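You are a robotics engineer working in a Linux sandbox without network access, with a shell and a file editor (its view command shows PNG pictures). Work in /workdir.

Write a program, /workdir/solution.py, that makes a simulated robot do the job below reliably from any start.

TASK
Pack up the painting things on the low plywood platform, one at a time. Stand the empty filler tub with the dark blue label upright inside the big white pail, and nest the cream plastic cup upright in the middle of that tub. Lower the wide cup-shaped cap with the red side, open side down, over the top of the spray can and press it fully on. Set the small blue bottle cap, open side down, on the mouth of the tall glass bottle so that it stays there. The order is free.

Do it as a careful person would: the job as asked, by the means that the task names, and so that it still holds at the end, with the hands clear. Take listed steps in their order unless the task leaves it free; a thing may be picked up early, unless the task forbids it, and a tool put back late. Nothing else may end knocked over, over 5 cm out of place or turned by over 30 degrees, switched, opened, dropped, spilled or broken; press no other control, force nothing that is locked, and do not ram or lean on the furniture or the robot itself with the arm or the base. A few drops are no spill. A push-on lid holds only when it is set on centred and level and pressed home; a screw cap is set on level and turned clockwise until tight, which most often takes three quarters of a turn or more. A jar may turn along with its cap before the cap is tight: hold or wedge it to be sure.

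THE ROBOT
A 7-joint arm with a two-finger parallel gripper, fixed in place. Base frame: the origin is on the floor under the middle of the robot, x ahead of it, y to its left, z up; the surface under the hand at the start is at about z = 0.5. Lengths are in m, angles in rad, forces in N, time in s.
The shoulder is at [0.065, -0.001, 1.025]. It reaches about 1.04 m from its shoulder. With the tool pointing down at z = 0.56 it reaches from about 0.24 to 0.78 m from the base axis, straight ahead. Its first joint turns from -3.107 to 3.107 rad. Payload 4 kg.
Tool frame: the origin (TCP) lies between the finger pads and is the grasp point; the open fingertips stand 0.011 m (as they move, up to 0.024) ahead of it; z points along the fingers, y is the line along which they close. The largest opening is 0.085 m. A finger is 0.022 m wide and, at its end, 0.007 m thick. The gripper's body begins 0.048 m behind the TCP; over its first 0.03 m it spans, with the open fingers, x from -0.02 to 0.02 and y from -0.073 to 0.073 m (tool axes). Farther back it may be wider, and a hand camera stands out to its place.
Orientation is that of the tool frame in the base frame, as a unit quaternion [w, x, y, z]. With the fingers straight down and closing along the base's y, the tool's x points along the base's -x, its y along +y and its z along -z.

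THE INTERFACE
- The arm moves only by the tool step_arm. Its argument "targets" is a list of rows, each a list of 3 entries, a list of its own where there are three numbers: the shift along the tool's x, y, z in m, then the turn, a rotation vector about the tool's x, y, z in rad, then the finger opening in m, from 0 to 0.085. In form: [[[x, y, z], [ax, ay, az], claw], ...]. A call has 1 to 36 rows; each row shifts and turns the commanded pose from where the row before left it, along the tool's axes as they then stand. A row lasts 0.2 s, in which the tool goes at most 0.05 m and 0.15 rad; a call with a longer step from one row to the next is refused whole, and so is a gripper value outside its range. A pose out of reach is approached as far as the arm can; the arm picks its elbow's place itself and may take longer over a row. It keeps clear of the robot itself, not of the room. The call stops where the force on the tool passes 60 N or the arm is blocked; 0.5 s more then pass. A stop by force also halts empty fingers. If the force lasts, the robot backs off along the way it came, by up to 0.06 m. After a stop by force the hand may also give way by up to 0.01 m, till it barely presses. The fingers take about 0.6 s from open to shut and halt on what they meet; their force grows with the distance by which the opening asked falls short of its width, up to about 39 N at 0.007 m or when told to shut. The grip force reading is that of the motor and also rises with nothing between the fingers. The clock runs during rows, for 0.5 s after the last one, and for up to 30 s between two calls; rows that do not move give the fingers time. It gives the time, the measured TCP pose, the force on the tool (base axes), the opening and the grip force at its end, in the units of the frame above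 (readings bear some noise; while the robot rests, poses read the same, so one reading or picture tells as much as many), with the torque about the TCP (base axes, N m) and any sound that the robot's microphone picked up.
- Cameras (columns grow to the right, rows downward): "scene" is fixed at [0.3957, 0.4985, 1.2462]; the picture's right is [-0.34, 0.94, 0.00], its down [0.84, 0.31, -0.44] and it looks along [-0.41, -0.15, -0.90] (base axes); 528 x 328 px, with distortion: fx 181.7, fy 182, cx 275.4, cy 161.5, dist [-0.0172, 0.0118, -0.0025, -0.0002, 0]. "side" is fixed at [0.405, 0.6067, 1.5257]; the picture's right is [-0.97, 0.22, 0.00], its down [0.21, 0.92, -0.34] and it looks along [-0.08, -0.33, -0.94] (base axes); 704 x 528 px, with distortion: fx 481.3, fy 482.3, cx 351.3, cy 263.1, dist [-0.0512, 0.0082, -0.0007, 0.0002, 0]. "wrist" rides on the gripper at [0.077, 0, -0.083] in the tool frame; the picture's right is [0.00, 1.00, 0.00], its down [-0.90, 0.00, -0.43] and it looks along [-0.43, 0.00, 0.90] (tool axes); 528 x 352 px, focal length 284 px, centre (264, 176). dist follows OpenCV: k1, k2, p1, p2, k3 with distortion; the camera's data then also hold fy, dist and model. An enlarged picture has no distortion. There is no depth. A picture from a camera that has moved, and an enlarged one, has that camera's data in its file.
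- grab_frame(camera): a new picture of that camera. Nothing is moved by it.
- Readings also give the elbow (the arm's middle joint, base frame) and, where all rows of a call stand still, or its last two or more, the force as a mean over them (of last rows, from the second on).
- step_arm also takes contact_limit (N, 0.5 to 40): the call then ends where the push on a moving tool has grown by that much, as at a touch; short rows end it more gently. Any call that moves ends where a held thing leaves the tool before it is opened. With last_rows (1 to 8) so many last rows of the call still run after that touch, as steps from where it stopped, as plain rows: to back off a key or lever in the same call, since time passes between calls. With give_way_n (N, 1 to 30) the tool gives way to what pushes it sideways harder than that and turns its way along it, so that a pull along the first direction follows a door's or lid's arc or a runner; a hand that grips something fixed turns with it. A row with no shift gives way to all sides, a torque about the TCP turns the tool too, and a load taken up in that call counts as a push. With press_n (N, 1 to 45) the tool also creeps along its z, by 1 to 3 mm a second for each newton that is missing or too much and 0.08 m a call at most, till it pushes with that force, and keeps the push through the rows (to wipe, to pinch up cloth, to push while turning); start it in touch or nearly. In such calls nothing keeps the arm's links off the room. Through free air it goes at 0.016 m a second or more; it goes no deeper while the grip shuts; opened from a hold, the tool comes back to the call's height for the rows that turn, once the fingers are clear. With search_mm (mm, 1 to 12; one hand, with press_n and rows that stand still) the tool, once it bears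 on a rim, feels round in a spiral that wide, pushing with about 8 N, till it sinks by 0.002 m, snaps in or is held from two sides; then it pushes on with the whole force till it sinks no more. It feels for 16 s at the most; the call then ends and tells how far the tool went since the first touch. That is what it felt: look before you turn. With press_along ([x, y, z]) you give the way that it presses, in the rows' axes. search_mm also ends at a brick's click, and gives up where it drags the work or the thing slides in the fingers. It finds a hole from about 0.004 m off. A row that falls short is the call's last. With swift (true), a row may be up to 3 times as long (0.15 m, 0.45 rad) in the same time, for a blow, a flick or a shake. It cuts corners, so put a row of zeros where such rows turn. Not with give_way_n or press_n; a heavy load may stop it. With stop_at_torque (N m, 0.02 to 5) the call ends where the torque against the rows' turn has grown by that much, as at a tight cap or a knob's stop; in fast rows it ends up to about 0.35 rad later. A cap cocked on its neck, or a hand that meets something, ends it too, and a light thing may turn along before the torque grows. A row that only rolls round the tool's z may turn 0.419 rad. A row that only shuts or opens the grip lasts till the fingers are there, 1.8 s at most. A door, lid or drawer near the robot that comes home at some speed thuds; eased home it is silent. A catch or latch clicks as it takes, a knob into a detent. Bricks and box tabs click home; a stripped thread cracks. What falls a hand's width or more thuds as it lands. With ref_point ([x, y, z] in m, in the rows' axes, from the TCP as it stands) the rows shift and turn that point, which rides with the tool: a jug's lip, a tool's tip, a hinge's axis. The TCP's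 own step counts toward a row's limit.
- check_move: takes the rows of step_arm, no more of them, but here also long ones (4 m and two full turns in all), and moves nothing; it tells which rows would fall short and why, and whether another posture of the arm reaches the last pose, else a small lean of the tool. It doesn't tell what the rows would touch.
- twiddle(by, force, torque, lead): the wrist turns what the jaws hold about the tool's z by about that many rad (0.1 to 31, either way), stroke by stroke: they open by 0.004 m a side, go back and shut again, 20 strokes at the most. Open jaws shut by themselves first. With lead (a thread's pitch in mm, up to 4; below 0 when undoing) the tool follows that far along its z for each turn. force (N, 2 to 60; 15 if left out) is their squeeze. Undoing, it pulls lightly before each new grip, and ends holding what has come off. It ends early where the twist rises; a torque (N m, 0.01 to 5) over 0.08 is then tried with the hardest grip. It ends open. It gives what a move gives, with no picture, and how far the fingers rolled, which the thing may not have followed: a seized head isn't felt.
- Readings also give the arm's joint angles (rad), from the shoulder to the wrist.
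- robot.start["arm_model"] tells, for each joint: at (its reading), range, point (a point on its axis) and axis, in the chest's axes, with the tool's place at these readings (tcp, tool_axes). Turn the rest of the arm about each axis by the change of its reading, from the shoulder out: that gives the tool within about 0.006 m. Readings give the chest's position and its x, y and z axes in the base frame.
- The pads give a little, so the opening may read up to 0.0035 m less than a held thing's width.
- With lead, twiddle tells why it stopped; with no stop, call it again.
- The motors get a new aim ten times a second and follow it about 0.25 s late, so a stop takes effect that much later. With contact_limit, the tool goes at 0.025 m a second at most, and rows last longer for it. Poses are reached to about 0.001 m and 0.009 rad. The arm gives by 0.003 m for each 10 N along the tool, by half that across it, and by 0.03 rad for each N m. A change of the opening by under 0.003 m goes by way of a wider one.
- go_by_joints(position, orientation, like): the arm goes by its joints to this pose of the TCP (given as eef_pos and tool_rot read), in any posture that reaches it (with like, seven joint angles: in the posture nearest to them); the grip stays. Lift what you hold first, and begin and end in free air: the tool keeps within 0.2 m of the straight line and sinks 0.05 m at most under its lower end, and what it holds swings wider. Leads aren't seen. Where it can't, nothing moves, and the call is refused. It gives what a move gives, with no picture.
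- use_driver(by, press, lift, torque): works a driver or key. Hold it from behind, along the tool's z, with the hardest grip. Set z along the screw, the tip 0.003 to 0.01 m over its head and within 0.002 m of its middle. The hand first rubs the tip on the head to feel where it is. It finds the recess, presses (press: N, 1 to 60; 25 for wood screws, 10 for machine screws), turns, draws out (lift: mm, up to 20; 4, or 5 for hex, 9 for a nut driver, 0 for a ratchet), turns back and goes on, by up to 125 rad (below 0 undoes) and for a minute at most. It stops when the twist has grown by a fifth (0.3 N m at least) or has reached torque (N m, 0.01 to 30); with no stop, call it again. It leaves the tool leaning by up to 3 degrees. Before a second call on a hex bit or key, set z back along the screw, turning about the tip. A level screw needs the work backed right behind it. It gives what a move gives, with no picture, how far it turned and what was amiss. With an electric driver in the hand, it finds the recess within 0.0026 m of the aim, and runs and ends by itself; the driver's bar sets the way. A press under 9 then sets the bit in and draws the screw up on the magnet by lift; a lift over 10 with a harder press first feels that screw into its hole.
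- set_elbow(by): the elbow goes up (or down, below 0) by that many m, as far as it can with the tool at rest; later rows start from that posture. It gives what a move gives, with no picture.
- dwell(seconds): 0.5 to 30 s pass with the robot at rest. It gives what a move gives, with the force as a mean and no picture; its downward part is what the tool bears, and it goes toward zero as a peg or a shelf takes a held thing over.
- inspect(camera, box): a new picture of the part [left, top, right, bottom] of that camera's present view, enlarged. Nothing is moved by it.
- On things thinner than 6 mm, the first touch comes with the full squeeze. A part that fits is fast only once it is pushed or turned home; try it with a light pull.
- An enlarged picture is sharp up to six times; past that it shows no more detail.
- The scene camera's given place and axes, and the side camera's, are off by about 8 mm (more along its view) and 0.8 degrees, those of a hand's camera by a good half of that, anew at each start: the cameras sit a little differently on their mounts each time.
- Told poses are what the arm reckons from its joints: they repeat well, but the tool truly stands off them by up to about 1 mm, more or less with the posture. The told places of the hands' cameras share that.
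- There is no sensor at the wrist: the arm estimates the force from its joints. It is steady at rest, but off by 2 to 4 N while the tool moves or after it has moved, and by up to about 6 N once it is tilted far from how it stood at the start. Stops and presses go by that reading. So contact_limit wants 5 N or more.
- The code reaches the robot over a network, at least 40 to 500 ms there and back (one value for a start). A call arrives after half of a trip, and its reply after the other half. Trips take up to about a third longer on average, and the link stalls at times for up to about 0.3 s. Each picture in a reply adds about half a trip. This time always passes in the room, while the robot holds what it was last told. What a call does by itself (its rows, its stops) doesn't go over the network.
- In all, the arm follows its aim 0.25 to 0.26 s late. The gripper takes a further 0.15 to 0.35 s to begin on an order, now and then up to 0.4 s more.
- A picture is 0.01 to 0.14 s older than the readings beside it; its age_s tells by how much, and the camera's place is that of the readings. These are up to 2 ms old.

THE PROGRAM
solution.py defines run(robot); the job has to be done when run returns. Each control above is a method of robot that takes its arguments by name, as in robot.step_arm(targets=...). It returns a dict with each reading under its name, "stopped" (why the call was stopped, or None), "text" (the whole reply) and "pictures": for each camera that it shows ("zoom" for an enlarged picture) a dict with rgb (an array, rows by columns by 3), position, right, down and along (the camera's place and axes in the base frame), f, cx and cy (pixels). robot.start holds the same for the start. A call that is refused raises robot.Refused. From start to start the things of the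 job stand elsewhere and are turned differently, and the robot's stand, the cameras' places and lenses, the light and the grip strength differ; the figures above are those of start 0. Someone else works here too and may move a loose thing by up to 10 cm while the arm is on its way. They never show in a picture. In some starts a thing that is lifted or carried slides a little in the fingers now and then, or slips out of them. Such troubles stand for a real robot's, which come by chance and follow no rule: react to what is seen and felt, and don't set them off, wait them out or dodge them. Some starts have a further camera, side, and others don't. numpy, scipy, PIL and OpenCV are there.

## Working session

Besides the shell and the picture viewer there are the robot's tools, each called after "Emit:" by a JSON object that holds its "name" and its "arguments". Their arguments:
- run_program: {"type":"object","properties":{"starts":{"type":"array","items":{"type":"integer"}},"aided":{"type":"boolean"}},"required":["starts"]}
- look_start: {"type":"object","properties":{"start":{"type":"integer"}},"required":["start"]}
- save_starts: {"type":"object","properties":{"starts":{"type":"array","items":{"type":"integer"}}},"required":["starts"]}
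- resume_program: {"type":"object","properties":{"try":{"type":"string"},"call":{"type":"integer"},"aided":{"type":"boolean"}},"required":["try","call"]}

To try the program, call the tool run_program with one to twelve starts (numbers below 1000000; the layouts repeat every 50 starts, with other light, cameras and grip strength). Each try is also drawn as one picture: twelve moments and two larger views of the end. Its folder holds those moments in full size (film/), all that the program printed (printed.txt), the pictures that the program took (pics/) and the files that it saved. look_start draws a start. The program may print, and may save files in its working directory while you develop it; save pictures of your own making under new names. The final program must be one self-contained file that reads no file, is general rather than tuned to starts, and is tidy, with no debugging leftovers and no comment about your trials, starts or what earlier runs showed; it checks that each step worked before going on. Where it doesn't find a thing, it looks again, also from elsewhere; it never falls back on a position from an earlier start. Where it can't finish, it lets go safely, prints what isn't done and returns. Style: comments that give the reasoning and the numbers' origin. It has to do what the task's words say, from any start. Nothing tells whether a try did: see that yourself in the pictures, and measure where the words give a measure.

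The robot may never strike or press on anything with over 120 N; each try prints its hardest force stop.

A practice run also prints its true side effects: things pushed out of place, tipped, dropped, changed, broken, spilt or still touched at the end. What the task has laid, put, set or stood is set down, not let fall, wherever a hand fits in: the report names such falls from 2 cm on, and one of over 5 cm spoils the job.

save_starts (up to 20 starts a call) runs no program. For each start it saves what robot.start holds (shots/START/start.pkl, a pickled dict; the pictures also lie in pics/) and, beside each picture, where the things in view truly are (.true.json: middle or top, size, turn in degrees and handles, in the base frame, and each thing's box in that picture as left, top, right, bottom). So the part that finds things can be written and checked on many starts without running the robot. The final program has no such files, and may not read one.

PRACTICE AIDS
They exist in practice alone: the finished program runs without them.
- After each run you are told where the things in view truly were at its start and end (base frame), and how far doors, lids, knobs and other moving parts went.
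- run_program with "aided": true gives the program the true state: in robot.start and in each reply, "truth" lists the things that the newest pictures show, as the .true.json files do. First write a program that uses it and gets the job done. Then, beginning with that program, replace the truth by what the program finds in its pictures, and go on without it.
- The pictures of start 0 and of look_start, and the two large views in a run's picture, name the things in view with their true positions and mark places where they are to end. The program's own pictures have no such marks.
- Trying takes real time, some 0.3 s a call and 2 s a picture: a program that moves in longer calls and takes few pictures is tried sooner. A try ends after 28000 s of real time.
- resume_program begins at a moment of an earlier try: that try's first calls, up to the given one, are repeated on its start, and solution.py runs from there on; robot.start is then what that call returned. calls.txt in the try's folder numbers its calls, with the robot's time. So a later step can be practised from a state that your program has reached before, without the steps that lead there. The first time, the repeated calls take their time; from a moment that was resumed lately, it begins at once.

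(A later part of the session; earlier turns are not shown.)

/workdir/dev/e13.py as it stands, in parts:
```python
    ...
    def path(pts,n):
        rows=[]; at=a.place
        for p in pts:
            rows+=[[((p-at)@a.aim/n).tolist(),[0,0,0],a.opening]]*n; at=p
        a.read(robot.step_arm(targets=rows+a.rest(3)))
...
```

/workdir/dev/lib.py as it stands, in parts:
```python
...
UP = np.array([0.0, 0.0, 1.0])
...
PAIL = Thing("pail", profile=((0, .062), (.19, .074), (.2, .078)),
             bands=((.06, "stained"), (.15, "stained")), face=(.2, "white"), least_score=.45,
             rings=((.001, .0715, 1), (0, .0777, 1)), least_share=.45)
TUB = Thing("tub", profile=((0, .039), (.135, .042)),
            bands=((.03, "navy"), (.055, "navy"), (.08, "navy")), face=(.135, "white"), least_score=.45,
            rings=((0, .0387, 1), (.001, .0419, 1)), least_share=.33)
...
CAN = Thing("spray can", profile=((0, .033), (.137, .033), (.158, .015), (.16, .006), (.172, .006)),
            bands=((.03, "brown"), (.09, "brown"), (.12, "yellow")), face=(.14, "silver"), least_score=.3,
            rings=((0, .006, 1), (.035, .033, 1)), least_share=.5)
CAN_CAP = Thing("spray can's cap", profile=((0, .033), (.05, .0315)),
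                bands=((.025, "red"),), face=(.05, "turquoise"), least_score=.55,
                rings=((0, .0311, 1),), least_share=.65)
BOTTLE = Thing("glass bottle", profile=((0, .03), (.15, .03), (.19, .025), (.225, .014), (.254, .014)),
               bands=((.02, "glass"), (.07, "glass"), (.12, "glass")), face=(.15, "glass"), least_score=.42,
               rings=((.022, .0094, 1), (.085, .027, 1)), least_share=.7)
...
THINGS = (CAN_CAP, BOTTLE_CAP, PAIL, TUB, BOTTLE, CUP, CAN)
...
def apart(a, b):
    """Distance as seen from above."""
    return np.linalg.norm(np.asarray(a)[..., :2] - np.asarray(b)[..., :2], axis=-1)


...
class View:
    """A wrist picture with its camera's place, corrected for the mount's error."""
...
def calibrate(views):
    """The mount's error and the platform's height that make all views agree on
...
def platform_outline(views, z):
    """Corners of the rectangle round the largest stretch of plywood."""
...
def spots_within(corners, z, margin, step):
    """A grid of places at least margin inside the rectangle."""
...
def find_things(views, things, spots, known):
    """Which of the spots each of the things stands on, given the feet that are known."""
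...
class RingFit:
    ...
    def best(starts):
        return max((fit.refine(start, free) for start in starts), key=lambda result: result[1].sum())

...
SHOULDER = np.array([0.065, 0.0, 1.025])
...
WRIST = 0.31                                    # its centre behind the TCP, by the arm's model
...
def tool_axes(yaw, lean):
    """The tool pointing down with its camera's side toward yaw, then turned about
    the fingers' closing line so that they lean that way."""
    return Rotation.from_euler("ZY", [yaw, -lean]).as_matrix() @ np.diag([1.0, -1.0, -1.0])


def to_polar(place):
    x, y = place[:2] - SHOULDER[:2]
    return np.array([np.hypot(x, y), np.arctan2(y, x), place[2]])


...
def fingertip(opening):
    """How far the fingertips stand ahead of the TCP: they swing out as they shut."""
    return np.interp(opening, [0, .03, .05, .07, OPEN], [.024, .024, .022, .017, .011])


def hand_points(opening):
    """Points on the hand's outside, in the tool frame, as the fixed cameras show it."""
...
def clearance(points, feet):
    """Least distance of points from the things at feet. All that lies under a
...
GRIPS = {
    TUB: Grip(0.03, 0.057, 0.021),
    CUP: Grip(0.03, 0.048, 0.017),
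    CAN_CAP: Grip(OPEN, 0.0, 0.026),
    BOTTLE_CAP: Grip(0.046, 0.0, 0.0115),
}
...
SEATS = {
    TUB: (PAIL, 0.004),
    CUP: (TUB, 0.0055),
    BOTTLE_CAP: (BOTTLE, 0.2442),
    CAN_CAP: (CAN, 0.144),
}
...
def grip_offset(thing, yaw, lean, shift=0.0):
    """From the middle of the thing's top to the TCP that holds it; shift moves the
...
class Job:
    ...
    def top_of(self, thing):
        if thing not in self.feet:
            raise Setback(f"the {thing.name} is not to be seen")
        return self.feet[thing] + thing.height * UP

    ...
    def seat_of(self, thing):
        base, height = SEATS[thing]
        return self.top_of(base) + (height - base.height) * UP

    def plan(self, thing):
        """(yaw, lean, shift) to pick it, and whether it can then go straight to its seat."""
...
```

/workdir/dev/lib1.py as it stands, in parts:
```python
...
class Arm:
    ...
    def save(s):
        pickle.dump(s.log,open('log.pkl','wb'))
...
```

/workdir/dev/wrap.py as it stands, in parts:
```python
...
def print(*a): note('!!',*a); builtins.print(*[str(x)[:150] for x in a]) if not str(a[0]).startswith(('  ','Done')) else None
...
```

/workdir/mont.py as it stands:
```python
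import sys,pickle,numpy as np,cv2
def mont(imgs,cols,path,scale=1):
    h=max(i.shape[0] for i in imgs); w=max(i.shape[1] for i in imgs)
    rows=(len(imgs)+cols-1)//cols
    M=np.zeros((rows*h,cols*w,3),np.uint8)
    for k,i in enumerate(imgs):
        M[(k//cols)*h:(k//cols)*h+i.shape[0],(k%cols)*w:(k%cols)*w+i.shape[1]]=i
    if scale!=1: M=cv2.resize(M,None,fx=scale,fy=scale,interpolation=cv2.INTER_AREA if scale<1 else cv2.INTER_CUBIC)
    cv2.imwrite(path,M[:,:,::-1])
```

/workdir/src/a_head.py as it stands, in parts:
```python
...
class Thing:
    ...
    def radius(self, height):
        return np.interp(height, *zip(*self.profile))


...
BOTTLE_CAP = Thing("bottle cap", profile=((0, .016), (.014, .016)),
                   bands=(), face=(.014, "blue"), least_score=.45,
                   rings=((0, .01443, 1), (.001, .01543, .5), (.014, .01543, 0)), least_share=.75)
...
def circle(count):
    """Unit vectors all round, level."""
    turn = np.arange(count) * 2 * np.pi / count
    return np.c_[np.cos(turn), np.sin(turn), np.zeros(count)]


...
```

```bash
cd /workdir && cat > /tmp/s38.py <<'E'
import sys,json,glob; sys.path.insert(0,'/workdir/dev')
from lib import *
from PIL import Image
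fs=sorted(glob.glob('runs/060_start38/pics/*_wrist.png'))
print([f[-13:-10] for f in fs])
ims=[Image.open(f) for f in fs[2:6]+fs[11:15]]
W=Image.new('RGB',(528*3,352*3))
for i,m in enumerate(ims): W.paste(m,(528*(i%3),352*(i//3)))
W.save('v/a.png')
E
python /tmp/s38.py; grep -h -A3 "MOVED" runs/0[45]*/trace.txt | grep MOVED | head -40
```

```text
['000', '001', '003', '006', '008', '011', '015', '019', '021', '025', '029', '032', '034', '037', '039', '099', '101', '104', '106', '156', '158', '160', '162', '200', '203', '205', '207', '209', '211', '213', '215', '218', '220', '222', '224', '226', '228', '230', '233', '243', '245', '248', '250', '252', '254', '256', '258', '260', '262', '265', '267', '269', '271', '273', '275']
  MOVED empty filler tub [0.207, 0.512, 0.571] [0.212, 0.522, 0.572] 1 call 90
  MOVED empty filler tub [0.211, 0.521, 0.571] [0.205, 0.5, 0.572] 2 call 92
  MOVED empty filler tub [0.205, 0.5, 0.571] [0.21, 0.52, 0.573] 3 call 94
  MOVED empty filler tub [0.211, 0.521, 0.571] [0.204, 0.498, 0.571] 0 call 96
  MOVED empty filler tub [0.204, 0.498, 0.571] [0.213, 0.522, 0.572] 1 call 98
  MOVED empty filler tub [0.213, 0.521, 0.571] [0.206, 0.501, 0.573] 3 call 100
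  MOVED empty filler tub [0.464, 0.314, 0.571] [0.445, 0.299, 0.573] 3 call 113
  MOVED empty filler tub [0.445, 0.299, 0.571] [0.461, 0.311, 0.573] 3 call 115
  MOVED empty filler tub [0.463, 0.314, 0.571] [0.443, 0.298, 0.571] 0 call 117
  MOVED empty filler tub [0.443, 0.298, 0.571] [0.463, 0.314, 0.571] 0 call 119
  MOVED empty filler tub [0.463, 0.314, 0.571] [0.443, 0.297, 0.571] 0 call 121
  MOVED empty filler tub [0.443, 0.297, 0.571] [0.452, 0.304, 0.571] 0 call 123
  MOVED empty filler tub [0.729, 0.052, 0.567] [0.802, 0.058, 0.567] 0 call 56
  MOVED empty filler tub [0.443, 0.305, 0.571] [0.423, 0.291, 0.571] 0 call 172
  MOVED empty filler tub [0.423, 0.291, 0.571] [0.444, 0.308, 0.571] 0 call 174
  MOVED empty filler tub [0.444, 0.308, 0.571] [0.424, 0.291, 0.571] 0 call 176
  MOVED empty filler tub [0.424, 0.287, 0.571] [0.439, 0.303, 0.574] 5 call 178
  MOVED empty filler tub [0.438, 0.302, 0.573] [0.424, 0.292, 0.571] 0 call 180
  MOVED empty filler tub [0.247, 0.511, 0.573] [0.241, 0.495, 0.571] 0 call 111
  MOVED empty filler tub [0.241, 0.494, 0.571] [0.248, 0.513, 0.575] 6 call 113
  MOVED empty filler tub [0.246, 0.511, 0.573] [0.241, 0.494, 0.571] 0 call 115
  MOVED empty filler tub [0.241, 0.493, 0.571] [0.248, 0.518, 0.572] 1 call 117
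  MOVED empty filler tub [0.249, 0.519, 0.571] [0.241, 0.494, 0.571] 0 call 119
  MOVED plastic cup [0.595, 0.112, 0.542] [0.511, 0.135, 0.542] 0 call 71
  MOVED empty filler tub [0.251, 0.428, 0.573] [0.244, 0.414, 0.572] 1 call 107
  MOVED empty filler tub [0.243, 0.412, 0.571] [0.254, 0.435, 0.572] 1 call 109
  MOVED empty filler tub [0.254, 0.435, 0.571] [0.245, 0.414, 0.572] 2 call 111
  MOVED empty filler tub [0.243, 0.411, 0.571] [0.253, 0.436, 0.571] 0 call 113
  MOVED empty filler tub [0.253, 0.436, 0.571] [0.244, 0.412, 0.571] 0 call 115
  MOVED plastic cup [0.725, -0.066, 0.542] [0.783, -0.096, 0.542] 0 call 92
  MOVED empty filler tub [0.371, 0.309, 0.571] [0.38, 0.316, 0.571] 0 call 149
  MOVED empty filler tub [0.38, 0.317, 0.571] [0.362, 0.3, 0.571] 0 call 151
  MOVED empty filler tub [0.362, 0.3, 0.571] [0.379, 0.318, 0.571] 0 call 153
  MOVED empty filler tub [0.379, 0.318, 0.571] [0.362, 0.3, 0.571] 0 call 155
  MOVED empty filler tub [0.362, 0.3, 0.571] [0.38, 0.318, 0.571] 0 call 157
  MOVED empty filler tub [0.38, 0.318, 0.571] [0.365, 0.302, 0.573] 4 call 159
  MOVED empty filler tub [0.72, -0.04, 0.567] [0.688, 0.01, 0.567] 0 call 56
  MOVED empty filler tub [0.264, 0.504, 0.571] [0.269, 0.515, 0.571] 0 call 130
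  MOVED empty filler tub [0.271, 0.519, 0.604] [0.261, 0.492, 0.571] 0 call 132
  MOVED empty filler tub [0.26, 0.491, 0.571] [0.27, 0.515, 0.571] 0 call 134
```

Emit:
{"name": "save_starts", "arguments": {"starts": [38]}}

```text
shots/38: start.pkl, pics/000_scene.true.json, pics/000_wrist.true.json, pics/000_side.true.json
```

View /workdir/v/a.png

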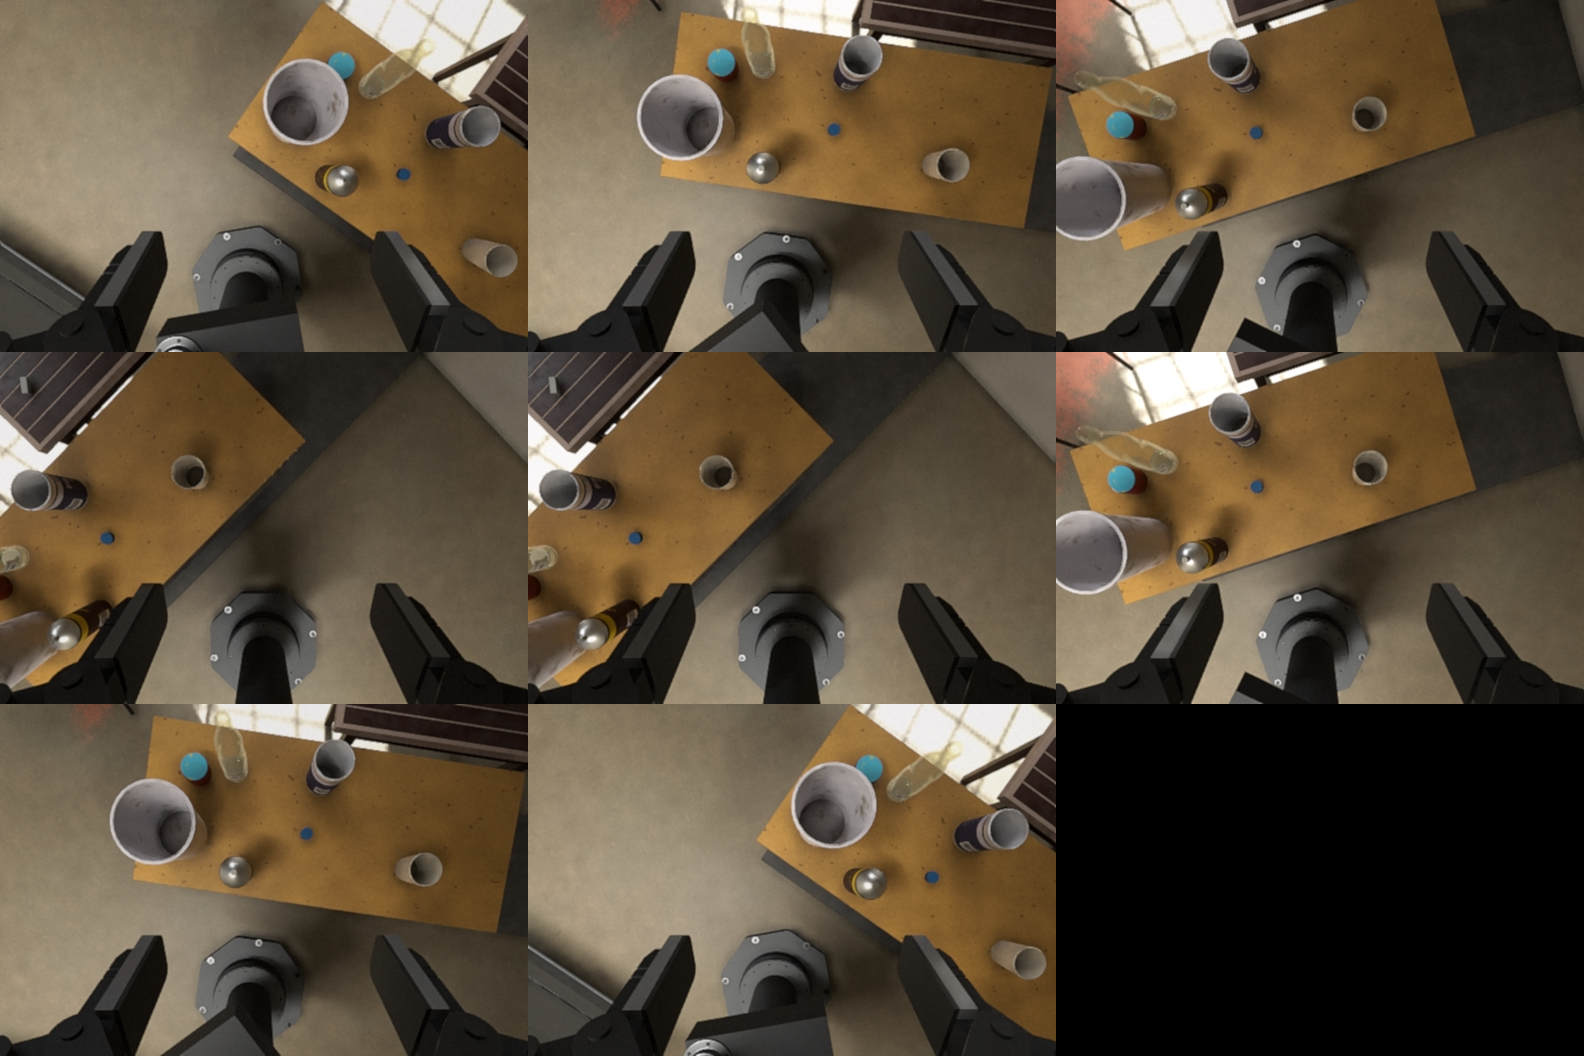

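```bash
cd /workdir && cat shots/38/pics/000_side.true.json | head -c 2500; echo; cat shots/38/pics/000_wrist.true.json | head -c 1500; ls dev; ls shots | wc -l
```

```text
{"time_s": 0.0, "things": [{"name": "screw cap", "centre": [0.496, 0.395, 0.507], "size": [0.032, 0.032, 0.014], "yaw": -45.0, "tilt": 0, "foot_top_z": [0.5, 0.514], "box": [422, 309, 438, 324]}, {"name": "glass bottle", "centre": [0.447, 0.627, 0.627], "size": [0.061, 0.06, 0.254], "yaw": -14.0, "tilt": 0, "foot_top_z": [0.5, 0.754], "box": [420, 160, 464, 220]}, {"name": "spray paint can", "centre": [0.305, 0.419, 0.586], "size": [0.066, 0.066, 0.172], "yaw": 120.0, "tilt": 0, "foot_top_z": [0.5, 0.672], "box": [326, 254, 362, 298]}, {"name": "empty filler tub", "centre": [0.606, 0.482, 0.567], "size": [0.084, 0.082, 0.135], "yaw": 72.0, "tilt": 0, "foot_top_z": [0.5, 0.635], "box": [471, 261, 530, 309]}, {"name": "white pot", "top": [0.244, 0.581, 0.504], "size": [0.089, 0.089], "yaw": 155.0}, {"name": "plastic cup", "centre": [0.65, 0.169, 0.542], "size": [0.076, 0.074, 0.085], "yaw": 9.0, "tilt": 0, "foot_top_z": [0.5, 0.585], "box": [460, 429, 506, 473]}, {"name": "white pail", "centre": [0.244, 0.581, 0.6], "size": [0.15, 0.146, 0.2], "yaw": 155.0, "tilt": 0, "foot_top_z": [0.5, 0.7], "box": [292, 132, 378, 231]}]}
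{"time_s": 0.0, "things": [{"name": "screw cap", "centre": [0.496, 0.395, 0.507], "size": [0.032, 0.032, 0.014], "yaw": -45.0, "tilt": 0, "foot_top_z": [0.5, 0.514], "box": [210, 289, 224, 301]}, {"name": "glass bottle", "centre": [0.447, 0.627, 0.627], "size": [0.061, 0.06, 0.254], "yaw": -14.0, "tilt": 0, "foot_top_z": [0.5, 0.754], "box": [306, 309, 343, 352]}, {"name": "spray paint can", "centre": [0.305, 0.419, 0.586], "size": [0.066, 0.066, 0.172], "yaw": 120.0, "tilt": 0, "foot_top_z": [0.5, 0.672], "box": [193, 216, 238, 293]}, {"name": "empty filler tub", "centre": [0.606, 0.482, 0.567], "size": [0.084, 0.082, 0.135], "yaw": 72.0, "tilt": 0, "foot_top_z": [0.5, 0.635], "box": [235, 312, 269, 352]}, {"name": "white pot", "top": [0.244, 0.581, 0.504], "size": [0.089, 0.089], "yaw": 155.0}, {"name": "plastic cup", "centre": [0.65, 0.169, 0.542], "size": [0.076, 0.074, 0.085], "yaw": 9.0, "tilt": 0, "foot_top_z": [0.5, 0.585], "box": [136, 330, 148, 352]}, {"name": "white pail", "centre": [0.244, 0.581, 0.6], "size": [0.15, 0.146, 0.2], "yaw": 155.0, "tilt": 0, "foot_top_z": [0.5, 0.7], "box": [261, 177, 369, 313]}]}build.sh
cal.pkl
data.py
e1.py
e10.py
e11.py
e12.py
e13.py
e14.py
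e15.py
e2.py
e3.py
e4.py
e5.py
e6.py
e7.py
e8.py
e9.py
e_fit_old.py
elb.py
h_job_old.py
lib.py
lib0.py
lib1.py
lib_prev.py
meas1.py
polar.py
probe.py
rect.py
rings.py
src_026
stats.py
t1.py
t10.py
t11.py
t12.py
t13.py
t14.py
t15.py
t16.py
t17.py
t18.py
t19.py
t2.py
t20.py
t21.py
t22.py
t23.py
t24.py
t25.py
t26.py
t3.py
t30.py
t31.py
t32.py
t33.py
t34.py
t4.py
t5.py
t6.py
t7.py
t8.py
t9.py
view.py
wrap.py
x.py
111
```

```bash
cd /workdir && cat > /tmp/s38.py <<'E'
import sys,json,glob; sys.path.insert(0,'/workdir/dev')
from lib import *
from PIL import Image
def load(f):
    j=json.load(open(f.replace('.png','.json'))); j['rgb']=np.array(Image.open(f).convert('RGB')); return j
fs=sorted(glob.glob('runs/060_start38/pics/*_wrist.png'))
print(load(fs[2]).keys())
def conv(j):
    return {k:(np.array(v) if isinstance(v,list) else v) for k,v in j.items()}
views=[View(conv(load(f)),np.zeros(6)) for f in fs[2:11]]
mount,level=calibrate(views); print(mount,level)
corners=platform_outline(views,level); print(corners)
found=find_things(views[:4],THINGS,spots_within(corners,level,.005,.005),{})
for t,f in found.items(): print(t.name,f.round(3),apart(f,found[CAN_CAP]).round(3),to_polar(f).round(3))
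E
python /tmp/s38.py; cat dev/stats.py | head -40
```

```text
dict_keys(['position', 'right', 'down', 'along', 'f', 'cx', 'cy', 'age_s', 'rgb'])
[-0.00239405 -0.00046236  0.0002004   0.00123107  0.00587523  0.00212603] 0.500356149949811
[[ 0.06776455  0.56493026]
 [ 0.74110305 -0.11371024]
 [ 1.0410151   0.1838587 ]
 [ 0.36767662  0.8624992 ]]
spray can's cap [0.372 0.677 0.5  ] 0.0 [0.743 1.145 0.5  ]
bottle cap [0.498 0.394 0.5  ] 0.31 [0.585 0.737 0.5  ]
pail [0.245 0.578 0.5  ] 0.161 [0.606 1.27  0.5  ]
tub [0.612 0.478 0.5  ] 0.311 [0.726 0.718 0.5  ]
glass bottle [0.45  0.627 0.5  ] 0.092 [0.736 1.02  0.5  ]
cup [0.653 0.167 0.5  ] 0.582 [0.611 0.276 0.5  ]
spray can [0.304 0.419 0.5  ] 0.267 [0.482 1.052 0.5  ]
import pickle,json,glob,numpy as np,itertools,sys
sys.path.insert(0,'.')
from mont import *
A={}
for s in range(30):
    T={}
    for f in glob.glob(f'shots/{s}/pics/*.true.json'):
        for t in json.load(open(f))['things']: T[t['name']]=t
    A[s]={k:np.array(v.get('centre',v.get('top'))) for k,v in T.items()}
names=['empty filler tub','plastic cup','screw cap','glass bottle','spray paint can','white pot','spray can cap']
for n in names:
    P=np.array([A[s][n] for s in A if n in A[s]])
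    r=np.hypot(P[:,0]-.06,P[:,1]); az=np.degrees(np.arctan2(P[:,1],P[:,0]-.06))
    print(n,len(P),'r',np.sort(r)[[0,1,2,-3,-2,-1]].round(3) if len(P)>5 else r,'az',az.min().round(),az.max().round(),'z',set(P[:,2]))
for a,b in itertools.combinations(names[:6],2):
    print(a,'|',b,np.sort([np.linalg.norm(A[s][a][:2]-A[s][b][:2]) for s in A if a in A[s] and b in A[s]])[:4].round(3))
print(set(k for s in A for k in A[s]))
D=[pickle.load(open(f'shots/{s}/start.pkl','rb')) for s in range(30)]
print([ (s,list(d['pictures'])) for s,d in enumerate(D) if 'side' not in d['pictures']])
mont([d['pictures']['side']['rgb'] for d in D[6:26]],5,'v/a.png',0.55)
```

```bash
cd /workdir && cat > /tmp/s38b.py <<'E'
import sys; sys.path.insert(0,'/workdir/dev')
from lib import *
feet={PAIL:np.array([.244,.581,.5]),BOTTLE:np.array([.447,.627,.5]),CAN:np.array([.305,.419,.5])}
foot=np.array([.372,.677,.5]); top=foot+.05*UP
b=to_polar(top)[1]
for opening in (.085,):
  pts=hand_points(opening)
  print('      '+' '.join('%4.1f'%t for t in np.linspace(-3,3,31)))
  for lean in np.arange(-9,15)*.05:
    row=[]
    for turn in np.linspace(-3,3,31):
        yaw=b+turn; place=top+grip_offset(CAN_CAP,yaw,lean)
        w=np.linalg.norm(place-WRIST*tool_axes(yaw,lean)[:,2]-SHOULDER)
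        c=clearance(place+pts@tool_axes(yaw,lean).T,feet)
        row.append('%3.0f%s'%(c*1e3,' ' if w<.716 else '*' if w<.73 else '#'))
    print('%5.2f'%lean,' '.join(row))
E
python /tmp/s38b.py
```

```text
      -3.0 -2.8 -2.6 -2.4 -2.2 -2.0 -1.8 -1.6 -1.4 -1.2 -1.0 -0.8 -0.6 -0.4 -0.2  0.0  0.2  0.4  0.6  0.8  1.0  1.2  1.4  1.6  1.8  2.0  2.2  2.4  2.6  2.8  3.0
-0.45   0    0    0    0    0    0*   0#   0#   0#   0#   0#   0#   0#   0#   0#   0#   0#  11#  18#  11#   8#   7#   0#   0#   0#   0*   0    0    0    0    0 
-0.40   0    0    0    0    0    0*   0#   0#   0#   0#   0#   0#   0#   0#   0#   0#   0#  11#  17#  10#   8#   7#   0#   0#   0#   0*   0    0    0    0    0 
-0.35   0    0    0    0    0    0*   0#   0#   0#   0#   0#   0#   0#   0#   0#   0#   0#   9#  16#   9#   8#   7#   0#   0#   0#   0*   0    0    0    0    0 
-0.30   0    0    0    0    0*   0#   0#   0#   0#   0#   0#   0#   0#   0#   0#   0#   0#   8#  15#   9#   8#   7#   0#   0#   0#   0#   0*   0    0    0    0 
-0.25   0    0    0    0    0*   0#   0#   0#   0#   0#   0#   0#   0#   0#   0#   0#   0#   6#  14#   8#   8#   7#   0#   0#   0#   0#   0*   0    0    0    0 
-0.20   0    0    0    0*   0#   0#   0#   0#   0#   0#   0#   0#   0#   0#   0#   0#   0#   5#  13#   8#   8#   7#   0#   0#   0#   0#   0#   0*   0    0    0 
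-0.15   0*   0*   0*   0#   0#   0#   0#   0#   0#   0#   0#   0#   0#   0#   0#   0#   0#   4#  12#   8#   8#   7#   1#   1#   0#   0#   0#   0#   0*   0*   0*
-0.10   0#   0#   0#   0#   0#   0#   0#   0#   0#   0#   0#   0#   0#   0#   0#   0#   0#   3#  11#   7#   8#   7#   2#   4#   0#   0#   0#   0#   0#   0#   0#
-0.05   0#   0#   0#   0#   0#   0#   0#   0#   0#   0#   0#   0#   0#   0#   0#   0#   0#   1#  10#   6#   4#   5#   4#   5#   0#   0#   0#   0#   0#   0#   0#
 0.00   0#   0#   0#   0#   0#   0#   0#   0#   0#   0#   0#   0#   0#   0#   0#   0#   0#   0#   8#   5#   0#   0#   2#   1#   0#   0#   0#   0#   0#   0#   0#
 0.05   0#   0#   0#   0#   0#   0#   0#   0#   0#   0#   0#   0#   0#   0#   0#   0#   0#   0#   5#   4#   0#   0#   0#   0#   0#   0#   0#   0#   0#   0#   0#
 0.10   0#   0#   0#   0#   0#   0#   0#   0#   0#   0#   0#   3#   0#   0#   0#   0#   0#   0#   3#   3#   0#   0#   0#   0#   0#   1#   0#   0#   0#   0#   0#
 0.15   0#   0#   0#   0#   0#   0#   0#   0#   0#   0#   0#   2#   0*   0*   0*   0*   0*   0*   0*   3#   0#   0#   0#   0#   0#   2#   0#   0#   0#   0#   0#
 0.20   0#   1#   0#   0#   0#   0#   0#   0#   0#   0#   0#   0*   0    0    0    0    0    0    0    2*   0#   0#   0#   0#   0#   2#   0#   0#   0#   0#   0#
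 0.25   0#   2#   3#   6#   0#   0#   0#   0#   0#   0#   0*   0    0    0    0    0    0    0    0    0    0*   0#   0#   0#   0#   0#   0#   0#   0#   0#   0#
 0.30   0#   4#   9#  10#   0#   0#   0#   0#   0#   0#   0*   0    0    0    0    0    0    0    0    0    0*   0#   0#   0#   0#   0#   0#   0#   0#   0#   0#
 0.35   0#   5#  15#  10#   0#   0#   0#   0#   0#   0#   0*   0    0    0    0    0    0    0    0    0    0*   0#   0#   0#   0#   0#   0#   0#   0#   0#   0#
 0.40   0#   6#  18#  11#   3#   0#   1#   0#   0#   0#   0    0    0    0    0    0    0    0    0    0    0    0#   0#   0#   0#   0#   0#   0#   0#   0#   0#
 0.45   0#   8#  18#  12#   7#   5#   2#   0#   0#   0#   0    0    0    0    0    0    0    0    0    0    0    0#   0#   0#   0#   0#   0#   0#   0#   0#   0#
 0.50   0#   9#  18#  13#   9#   8#   2#   0#   0#   0#   0    0    0    0    0    0    0    0    0    0    0    0#   0#   0#   0#   0#   0#   0#   0#   0#   0#
 0.55   0#   9#  18#  14#   9#   8#   2#   0#   0#   0#   0    0    0    0    0    0    0    0    0    0    0    0#   0#   0#   0#   0#   0#   0#   0#   0#   0#
 0.60   0#   9#  18#  14#   9#   8#   2#   0#   0#   0#   0    0    0    0    0    0    0    0    0    0    0    0#   0#   0#   0#   0#   0#   0#   0#   0#   0#
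 0.65   0#   9#  18#  15#  10#   8#   2#   0#   0#   0#   0    0    0    0    0    0    0    0    0    0    0    0#   0#   0#   0#   0#   0#   0#   0#   0#   0#
 0.70   1#   9#  18#  16#  10#   8#   2#   0#   0#   0#   0    0    0    0    0    0    0    0    0    0    0    0#   0#   0#   0#   0#   0#   0#   0#   0#   0#
```

```bash
cd /workdir && grep -h "MOVED" runs/0*/trace.txt | grep -v "0.57[1-9]\]" | awk '{print $2,$3}' | sort | uniq -c; cat > /tmp/s38c.py <<'E'
import sys; sys.path.insert(0,'/workdir/dev')
from lib import *
feet={PAIL:np.array([.244,.581,.5]),BOTTLE:np.array([.447,.627,.5]),CAN:np.array([.305,.419,.5])}
foot=np.array([.372,.677,.5]); top=foot+.05*UP
b=to_polar(top)[1]
def ax(yaw,lean,roll): return Rotation.from_euler("ZYX",[yaw,-lean,roll]).as_matrix()@np.diag([1.,-1,-1])
for opening,shift,dz,rolls,lim in ((.085,0,0,[0],.716),(.085,0,0,[0],.724),(.085,-.006,0,[0],.716),(.085,-.006,0,[0],.724),(.076,0,0,[0],.716),(.076,-.006,.008,[0],.716),(.076,-.006,.008,[0],.724),(.085,0,0,[-.05,.05],.716),(.085,0,0,[-.1,.1],.716),(.085,0,0,[-.15,.15],.716),(.085,0,0,[-.2,.2],.716),(.085,0,0,[-.3,.3],.716)):
  pts=hand_points(opening); best=[]
  for roll in rolls:
   for lean in np.arange(-9,15)*.05:
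    for turn in np.linspace(-2.6,2.6,53):
        yaw=b+turn; A=ax(yaw,lean,roll)
        pads=fingertip(.066)-.013
        place=top+(0.011*abs(np.sin(lean))-.013+dz)*UP-pads*A[:,2]+shift*tool_axes(yaw,0)[:,0]
        w=np.linalg.norm(place-WRIST*A[:,2]-SHOULDER)
        if w<lim: best.append((round(clearance(place+pts@A.T,feet)*1e3,1),round(turn,2),round(lean,2),roll))
  print(opening,shift,dz,lim,[tuple(map(float,x)) for x in sorted(best)[::-1][:3]])
E
python /tmp/s38c.py
```

```text
     17 empty filler
     11 plastic cup
      1 spray can
      2 spray paint
0.085 0 0 0.716 [(0.0, 2.6, -0.2, 0.0), (0.0, 2.6, -0.25, 0.0), (0.0, 2.6, -0.3, 0.0)]
0.085 0 0 0.724 [(2.3, 0.8, 0.2, 0.0), (0.0, 2.6, -0.2, 0.0), (0.0, 2.6, -0.25, 0.0)]
0.085 -0.006 0 0.716 [(0.0, 2.6, -0.25, 0.0), (0.0, 2.6, -0.3, 0.0), (0.0, 2.6, -0.35, 0.0)]
0.085 -0.006 0 0.724 [(0.0, 2.6, -0.2, 0.0), (0.0, 2.6, -0.25, 0.0), (0.0, 2.6, -0.3, 0.0)]
0.076 0 0 0.716 [(0.0, 2.6, -0.2, 0.0), (0.0, 2.6, -0.25, 0.0), (0.0, 2.6, -0.3, 0.0)]
0.076 -0.006 0.008 0.716 [(0.0, 2.6, -0.2, 0.0), (0.0, 2.6, -0.25, 0.0), (0.0, 2.6, -0.3, 0.0)]
0.076 -0.006 0.008 0.724 [(0.0, 2.6, -0.2, 0.0), (0.0, 2.6, -0.25, 0.0), (0.0, 2.6, -0.3, 0.0)]
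0.085 0 0 0.716 [(0.5, 0.9, 0.2, -0.05), (0.2, 0.9, 0.25, -0.05), (0.0, 2.6, -0.2, -0.05)]
0.085 0 0 0.716 [(0.0, 2.6, -0.15, -0.1), (0.0, 2.6, -0.2, -0.1), (0.0, 2.6, -0.25, -0.1)]
0.085 0 0 0.716 [(0.0, 2.6, -0.1, -0.15), (0.0, 2.6, -0.15, -0.15), (0.0, 2.6, -0.2, -0.15)]
0.085 0 0 0.716 [(0.0, 2.6, -0.1, -0.2), (0.0, 2.6, -0.15, -0.2), (0.0, 2.6, -0.2, -0.2)]
0.085 0 0 0.716 [(0.0, 2.6, -0.05, -0.3), (0.0, 2.6, -0.1, -0.3), (0.0, 2.6, -0.15, -0.3)]
```

```bash
cd /workdir && cat > dev/layouts.py <<'E'
import sys,json,glob,pickle,re; sys.path.insert(0,'/workdir/dev')
from lib import *
from PIL import Image
def load(f):
    j=json.load(open(f.replace('.png','.json'))); j={k:(np.array(v) if isinstance(v,list) else v) for k,v in j.items()}
    j['rgb']=np.array(Image.open(f).convert('RGB')); return j
L={}
for d in sorted(glob.glob('runs/0[3-6]*_start*'),reverse=True):
    s=int(d.split('start')[1])%50
    if s in L: continue
    fs=sorted(glob.glob(d+'/pics/*_wrist.png'))
    if len(fs)<15: continue
    try:
        views=[View(load(f),np.zeros(6)) for f in fs[2:11]]
        mount,level=calibrate(views); corners=platform_outline(views,level)
        found=find_things(views[:4],THINGS,spots_within(corners,level,.005,.005),{})
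    except Exception as e: print(d,e); continue
    if len(found)==7: L[s]=dict(corners=corners,feet={t.name:f for t,f in found.items()})
pickle.dump(L,open('dev/layouts.pkl','wb')); print(sorted(L))
E
python dev/layouts.py
```

```text
[0, 1, 2, 3, 4, 5, 6, 7, 8, 9, 10, 11, 12, 13, 14, 15, 16, 17, 18, 19, 20, 21, 22, 23, 24, 25, 26, 27, 28, 29, 30, 31, 32, 33, 34, 35, 36, 37, 38, 39]
```

```bash
cd /workdir && cat > dev/room.py <<'E'
import sys,pickle; sys.path.insert(0,'/workdir/dev')
from lib import *
L=pickle.load(open('dev/layouts.pkl','rb')); N={t.name:t for t in THINGS}
def job(s):
    J=Job.__new__(Job); J.level=.5; J.corners=L[s]['corners']; J.feet={N[k]:v.copy() for k,v in L[s]['feet'].items()}; J.placed=set(); J.held=None
    return J
def room(J,t,p):
    yaw,lean,shift,direct=p; g=GRIPS[t]
    place=J.top_of(t)+grip_offset(t,yaw,lean,shift)
    return clearance(place+hand_points(max(g.free,g.hold))@tool_axes(yaw,lean).T,{o:f for o,f in J.feet.items() if o is not t})
if __name__=='__main__':
  for s in sorted(L):
    J=job(s); o=[]
    for t in SEATS:
        try:
            p=J.plan(t); o.append('%3.0f l%5.2f%s'%(min(room(J,t,p),.099)*1e3,p[1],' ' if p[3] else '*'))
        except Setback as e: o.append('NONE       ')
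        if t is CAN_CAP: o.append('r %.3f b %.3f p %.3f c %.3f'%(to_polar(J.feet[t])[0],apart(J.feet[t],J.feet[BOTTLE]),apart(J.feet[t],J.feet[PAIL]),apart(J.feet[t],J.feet[CAN])))
        J.feet[t]=J.seat_of(t)
    print('%2d'%s,' | '.join(o))
E
python dev/room.py
```

```text
 0  99 l 0.00  |  91 l 0.00  |  23 l 0.00  |  43 l 0.05  | r 0.705 b 0.219 p 0.188 c 0.379
 1  99 l 0.00  |  47 l 0.05* |  78 l 0.00  |  31 l 0.00  | r 0.652 b 0.160 p 0.170 c 0.254
 2  25 l 0.00  |  63 l 0.00  |   6 l 0.30  |  47 l 0.00  | r 0.653 b 0.275 p 0.186 c 0.374
 3  99 l 0.00  |  99 l 0.05* |  13 l 0.00  |  26 l 0.00  | r 0.665 b 0.130 p 0.213 c 0.324
 4  83 l 0.00  |  99 l 0.10* |  17 l 0.30  |  77 l 0.00  | r 0.649 b 0.200 p 0.223 c 0.238
 5  49 l 0.00  |  99 l 0.00  |  44 l 0.00  |  92 l 0.00  | r 0.596 b 0.193 p 0.243 c 0.200
 6  28 l 0.15* |  99 l 0.25* |  33 l 0.00  |  77 l 0.00  | r 0.693 b 0.183 p 0.248 c 0.350
 7  99 l 0.00  |  99 l 0.15* |  18 l 0.00  |  59 l 0.15  | r 0.735 b 0.215 p 0.206 c 0.280
 8  89 l 0.20* |  99 l 0.00  |  26 l 0.00  |  98 l 0.00  | r 0.595 b 0.204 p 0.262 c 0.316
 9  99 l 0.00  |  99 l 0.00  |  12 l 0.00  |  75 l 0.00  | r 0.666 b 0.179 p 0.215 c 0.233
10  99 l 0.45* |  40 l 0.00  |  25 l 0.00  |  82 l 0.05  | r 0.696 b 0.323 p 0.226 c 0.429
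11  99 l 0.00  |  63 l 0.00  |  28 l 0.00  |  84 l 0.15  | r 0.731 b 0.191 p 0.270 c 0.327
12  64 l 0.25* |  67 l 0.15* |   6 l 0.10  |  57 l 0.00  | r 0.695 b 0.164 p 0.223 c 0.323
13  39 l 0.00  |  84 l 0.05* |  11 l 0.00  |  99 l 0.10  | r 0.720 b 0.223 p 0.267 c 0.242
14  99 l 0.00  |  99 l 0.10* |  13 l 0.30  |  23 l 0.25  | r 0.737 b 0.111 p 0.178 c 0.319
15  99 l 0.00  |  99 l 0.00  |  35 l 0.00  |  73 l 0.00  | r 0.670 b 0.172 p 0.212 c 0.366
16  61 l 0.00  |  99 l 0.30* |  74 l 0.00  |  41 l 0.00  | r 0.662 b 0.125 p 0.262 c 0.261
17  99 l 0.05* |  76 l 0.00  |  23 l 0.00  |  42 l 0.00  | r 0.656 b 0.253 p 0.178 c 0.357
18  80 l 0.20* |  91 l 0.25* |  22 l 0.00  |  98 l 0.05  | r 0.698 b 0.309 p 0.243 c 0.392
19  99 l 0.00  |  26 l 0.00  |   9 l 0.25  |  99 l 0.00  | r 0.645 b 0.208 p 0.239 c 0.367
20  39 l 0.00  |  99 l 0.00  |   8 l 0.25  |  65 l 0.00  | r 0.684 b 0.226 p 0.202 c 0.377
21  99 l 0.00  |  99 l 0.20* |  13 l 0.20  |  18 l 0.00  | r 0.593 b 0.196 p 0.151 c 0.345
22  99 l 0.00  |  99 l 0.00  |  12 l 0.05  |  45 l 0.00  | r 0.646 b 0.146 p 0.238 c 0.331
23  66 l 0.15* |  99 l 0.35* |  74 l 0.00  |  36 l 0.00  | r 0.695 b 0.142 p 0.187 c 0.309
24  99 l 0.05* |  81 l 0.00  |  64 l 0.00  |  34 l 0.00  | r 0.670 b 0.137 p 0.213 c 0.298
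25  99 l 0.00  |  99 l 0.00  |  20 l 0.00  |  99 l 0.00  | r 0.683 b 0.209 p 0.239 c 0.381
26  63 l 0.20* |  99 l 0.00  |  13 l 0.00  |  36 l 0.00  | r 0.599 b 0.140 p 0.224 c 0.244
27  97 l 0.00  |  99 l 0.00  |  13 l 0.30  |  44 l 0.00  | r 0.674 b 0.210 p 0.179 c 0.230
28  99 l 0.00  |  99 l 0.00  |  13 l 0.25  |  77 l 0.00  | r 0.671 b 0.195 p 0.216 c 0.311
29  86 l 0.00  |  36 l 0.00  |  12 l 0.00  |  74 l 0.00  | r 0.561 b 0.230 p 0.227 c 0.184
30  92 l 0.00  |  99 l 0.00  |  12 l 0.00  |  51 l 0.00  | r 0.648 b 0.243 p 0.189 c 0.275
31  99 l 0.00  |  52 l 0.00  |  55 l 0.00  |  14 l 0.00  | r 0.652 b 0.118 p 0.150 c 0.413
32  99 l 0.05* |  99 l 0.00  |  52 l 0.00  |  28 l 0.00  | r 0.668 b 0.197 p 0.160 c 0.222
33  67 l 0.00  |  60 l 0.00  |  22 l-0.35* |  22 l 0.00  | r 0.618 b 0.368 p 0.156 c 0.292
34  65 l 0.10* |  99 l 0.25* |  33 l 0.00  |  69 l 0.00  | r 0.651 b 0.189 p 0.208 c 0.180
35  77 l 0.30* |  57 l 0.00  |  67 l 0.00  |  38 l 0.10  | r 0.721 b 0.144 p 0.187 c 0.468
36  78 l 0.20* |  34 l 0.00  |   9 l-0.30* |  22 l 0.00  | r 0.661 b 0.330 p 0.155 c 0.346
37  79 l 0.20* |  54 l 0.35* |  16 l 0.30  |  99 l 0.00  | r 0.652 b 0.320 p 0.280 c 0.375
38  99 l 0.15* |  99 l 0.00  |  92 l 0.10  | NONE        | r 0.743 b 0.092 p 0.161 c 0.267
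39  95 l 0.00  |  99 l 0.10* |  12 l 0.00  |  64 l 0.00  | r 0.614 b 0.235 p 0.202 c 0.274
```

```bash
cd /workdir && nproc && cat > dev/mc.py <<'E'
import sys,pickle; sys.path.insert(0,'/workdir/dev')
from room import *
from multiprocessing import Pool
from collections import Counter
def frame(c):
    c=np.array(c,float); m=c.mean(0); e=[c[1]-c[0],c[3]-c[0]]; u=max(e,key=np.linalg.norm); u=u/np.linalg.norm(u)
    if u[0]<0: u=-u
    return m,np.array([u,[-u[1],u[0]]])
F={s:frame(L[s]['corners']) for s in L}
loc={s:{k:F[s][1]@(v[:2]-F[s][0]) for k,v in L[s]['feet'].items()} for s in L}
mind={(a,b):min(apart(L[s]['feet'][a],L[s]['feet'][b]) for s in L) for a,b in itertools.combinations(N,2)}
maxr={k:max(to_polar(L[s]['feet'][k])[0] for s in L) for k in N}
def synth(seed):
    r=np.random.default_rng(seed); s=r.choice(list(L)); J=job(s)
    while True:
        p={k:np.r_[F[s][0]+(loc[r.choice(list(L))][k]+r.normal(0,.005,2))@F[s][1],.5] for k in N}
        if all(apart(p[a],p[b])>d-.005 for (a,b),d in mind.items()) and all(to_polar(p[k])[0]<maxr[k]+.02 for k in N): break
    J.feet={N[k]:v for k,v in p.items()}; return J
def one(seed):
    J=synth(seed); o=[]
    for t in SEATS:
        try:
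            p=J.plan(t); rm=room(J,t,p)
            if rm<.005: o.append((t.name,'tight'))
        except Setback:
            fix=[]
            for other in (BOTTLE,CAN,PAIL):
                f=J.feet[other]; best=0
                d=(f-J.feet[t]); d/=np.linalg.norm(d); J.feet[other]=f+.035*d
                try: best=room(J,t,J.plan(t))
                except Setback: pass
                J.feet[other]=f; fix.append(int(best*1e3))
            o.append((t.name,'NONE',seed,fix,to_polar(J.feet[t])[0].round(3)))
        J.feet[t]=J.seat_of(t)
    return o
if __name__=='__main__':
    for k in N: P=np.array([loc[s][k] for s in L]); print(k,P.min(0).round(2),P.max(0).round(2))
    print({k:round(float(v),3) for k,v in mind.items() if v<.15})
    with Pool(4) as P: R=P.map(one,range(600))
    print(Counter(x[:2] for o in R for x in o))
    for o in R:
        for x in o:
            if x[1]=='NONE': print(x)
E
OMP_NUM_THREADS=1 timeout 570 python dev/mc.py
```

```text
2
spray can's cap [-0.42  0.02] [-0.03  0.17]
bottle cap [-0.13 -0.09] [0.26 0.06]
pail [-0.41 -0.16] [-0.02 -0.07]
tub [-0.23 -0.17] [0.42 0.11]
glass bottle [-0.25 -0.14] [0.25 0.11]
cup [-0.13 -0.16] [0.42 0.11]
spray can [-0.24 -0.17] [0.27 0.09]
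{("spray can's cap", 'glass bottle'): 0.092, ('bottle cap', 'tub'): 0.086, ('bottle cap', 'glass bottle'): 0.078, ('bottle cap', 'cup'): 0.081, ('bottle cap', 'spray can'): 0.07, ('pail', 'glass bottle'): 0.149, ('tub', 'glass bottle'): 0.12, ('tub', 'cup'): 0.115, ('tub', 'spray can'): 0.13, ('glass bottle', 'cup'): 0.116, ('glass bottle', 'spray can'): 0.092, ('cup', 'spray can'): 0.121}
Counter({("spray can's cap", 'tight'): 8, ("spray can's cap", 'NONE'): 2, ('bottle cap', 'tight'): 2, ('bottle cap', 'NONE'): 1})
("spray can's cap", 'NONE', 93, [0, 0, 30], np.float64(0.749))
("spray can's cap", 'NONE', 307, [0, 0, 26], np.float64(0.738))
('bottle cap', 'NONE', 578, [3, 9, 0], np.float64(0.679))
```

```bash
cd /workdir && cat > dev/mc2.py <<'E'
from mc import *
def inside(c,p):
    return cv2.pointPolygonTest(np.float32(c),tuple(map(float,p[:2])),True)
def study(J,t):
    out=[]
    for other in (BOTTLE,CAN,PAIL):
        f=J.feet[other]; best=(0,None)
        if apart(f,J.feet[t])>.22: out.append(None); continue
        for k,d in enumerate(circle(8)):
            g=f+.035*d
            if inside(J.corners,g)<other.radius(0) or apart(g,J.feet[t])<apart(f,J.feet[t]): continue
            J.feet[other]=g
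            try: best=max(best,(int(1e3*room(J,t,J.plan(t))),k))
            except Setback: pass
        J.feet[other]=f; out.append(best)
    return out
def one(seed):
    J=synth(seed) if seed>=0 else job(-seed); o=[]
    for t in SEATS:
        if t in (CAN_CAP,BOTTLE_CAP):
            try: rm=room(J,t,J.plan(t))
            except Setback: rm=0
            if rm<.005: o.append((seed,t.name,round(float(rm)*1e3,1),study(J,t)))
        J.feet[t]=J.seat_of(t)
    return o
if __name__=='__main__':
    with Pool(2) as P:
        for o in P.imap(one,[-38]+list(range(600))):
            for x in o: print(x,flush=True)
E
cd dev && sed -i "s#'dev/layouts.pkl'#'/workdir/dev/layouts.pkl'#" room.py && OMP_NUM_THREADS=1 timeout 570 python mc2.py
```

```text
(-38, "spray can's cap", 0.0, [(2, 7), None, (10, 6)])
(93, "spray can's cap", 0.0, [None, None, (31, 5)])
(101, "spray can's cap", 4.5, [(4, 7), None, (29, 5)])
(120, "spray can's cap", 3.3, [None, None, (32, 4)])
(171, 'bottle cap', 3.8, [(15, 7), (13, 3), None])
(234, "spray can's cap", 4.4, [None, None, (29, 5)])
(286, 'bottle cap', 4.4, [(15, 2), (18, 5), None])
(286, "spray can's cap", 2.8, [None, None, (30, 6)])
(300, "spray can's cap", 2.7, [None, None, (27, 6)])
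(302, "spray can's cap", 4.7, [None, None, (31, 4)])
(307, "spray can's cap", 0.0, [None, None, (24, 6)])
(444, "spray can's cap", 2.1, [(10, 7), None, (13, 6)])
(578, 'bottle cap', 0.0, [(3, 4), (11, 5), None])
(579, "spray can's cap", 2.6, [(2, 7), None, (29, 5)])
```

```bash
cd /workdir && cat > /tmp/mv.py <<'E'
import sys,json,glob; sys.path.insert(0,'/workdir/dev')
from lib import *
from PIL import Image
def load(f):
    j=json.load(open(f.replace('.png','.json'))); j={k:(np.array(v) if isinstance(v,list) else v) for k,v in j.items()}
    j['rgb']=np.array(Image.open(f).convert('RGB')); return j
for s in (31,32,34,35,37):
    fs=sorted(glob.glob(f'runs/060_start{s}/pics/*_wrist.png'))
    views=[View(load(f),np.zeros(6)) for f in fs[2:11]]
    mount,level=calibrate(views); corners=platform_outline(views,level); o=[]
    for k in (11,15):
        f=find_things([View(load(f),mount) for f in fs[k:k+4]],THINGS,spots_within(corners,level,.005,.005),{})
        o.append(f[TUB])
    print(s,o[0].round(3),o[1].round(3),'moved %.3f'%apart(*o))
E
python /tmp/mv.py
```

```text
31 [0.561 0.177 0.501] [0.494 0.216 0.501] moved 0.078
32 [0.728 0.178 0.5  ] [0.732 0.267 0.5  ] moved 0.088
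34 [ 0.775 -0.045  0.5  ] [ 0.658 -0.006  0.5  ] moved 0.123
35 [0.774 0.295 0.501] [0.845 0.273 0.501] moved 0.074
37 [ 0.798 -0.12   0.501] [0.663 0.127 0.501] moved 0.282
```

```bash
cd /workdir && for s in 34 37; do echo == $s; sed -n 40,80p runs/060_start$s/calls.txt | cut -c1-150; ls runs/060_start$s/pics | grep png | sed -n 16,36p | tr '\n' ' '; done
```

```text
== 34
40 81.7 s inspect
41 84.3 s step_arm
42 84.4 s inspect
43 87.7 s step_arm
44 89.3 s step_arm
45 91.8 s step_arm
46 91.9 s inspect
47 95.1 s step_arm
48 97.1 s step_arm
49 99.3 s step_arm
50 101.3 s step_arm
51 102.7 s step_arm
52 104.1 s step_arm
53 104.1 s inspect
54 105.8 s step_arm
55 112.5 s step_arm
56 112.6 s inspect
57 115.5 s step_arm
58 118.6 s step_arm
59 118.7 s grab_frame
60 121.1 s step_arm
61 121.2 s grab_frame
62 123.6 s step_arm
63 123.7 s grab_frame
64 126.1 s step_arm
65 126.2 s grab_frame
66 136.9 s step_arm
67 139.1 s step_arm
68 139.2 s inspect
69 140.8 s step_arm
70 147.6 s step_arm
71 147.6 s inspect
72 149.3 s step_arm
73 151.4 s step_arm
74 153.2 s step_arm
75 153.3 s inspect
76 156.8 s step_arm
77 156.9 s inspect
78 160.3 s step_arm
79 164.1 s step_arm
80 164.2 s inspect
035_wrist.png 038_wrist.png 042_zoom.png 046_zoom.png 051_zoom.png 053_zoom.png 058_zoom.png 067_zoom.png 071_zoom.png 075_wrist.png 077_wrist.png 079_wrist.png 082_wrist.png 086_zoom.png 090_zoom.png 094_zoom.png 097_zoom.png 100_zoom.png 103_zoom.png 105_zoom.png 112_zoom.png == 37
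40 86.5 s inspect
41 89.3 s step_arm
42 89.5 s inspect
43 92.8 s step_arm
44 96.0 s step_arm
45 98.7 s step_arm
46 98.8 s inspect
47 102.0 s step_arm
48 104.1 s step_arm
49 106.3 s step_arm
50 108.4 s step_arm
51 110.1 s step_arm
52 111.5 s step_arm
53 111.7 s inspect
54 113.5 s step_arm
55 120.3 s step_arm
56 120.5 s inspect
57 123.3 s step_arm
58 126.4 s step_arm
59 126.6 s grab_frame
60 129.1 s step_arm
61 129.3 s grab_frame
62 131.8 s step_arm
63 132.0 s grab_frame
64 134.6 s step_arm
65 134.8 s grab_frame
66 142.2 s step_arm
67 143.5 s set_elbow
68 143.7 s grab_frame
69 146.4 s step_arm
70 146.6 s grab_frame
71 149.4 s step_arm
72 149.5 s grab_frame
73 152.3 s step_arm
74 152.5 s grab_frame
75 155.2 s step_arm
76 155.4 s grab_frame
77 167.9 s step_arm
78 168.1 s inspect
79 169.9 s step_arm
80 170.1 s inspect
036_wrist.png 038_wrist.png 042_zoom.png 046_zoom.png 051_zoom.png 053_zoom.png 059_zoom.png 068_zoom.png 072_zoom.png 075_wrist.png 078_wrist.png 080_wrist.png 082_wrist.png 086_wrist.png 088_wrist.png 090_wrist.png 093_wrist.png 095_wrist.png 098_zoom.png 100_zoom.png 103_zoom.png 
```

```bash
cd /workdir && python - <<'E'
from PIL import Image
fs=['34/pics/058_zoom','34/pics/067_zoom','34/pics/071_zoom','34/pics/079_wrist','37/pics/059_zoom','37/pics/068_zoom','37/pics/072_zoom','37/pics/080_wrist']
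W=Image.new('RGB',(400*4,267*2))
for i,f in enumerate(fs): W.paste(Image.open('runs/060_start'+f+'.png').resize((400,267)),(400*(i%4),267*(i//4)))
W.save('v/a.png')
E
```

```text
(no output)
```

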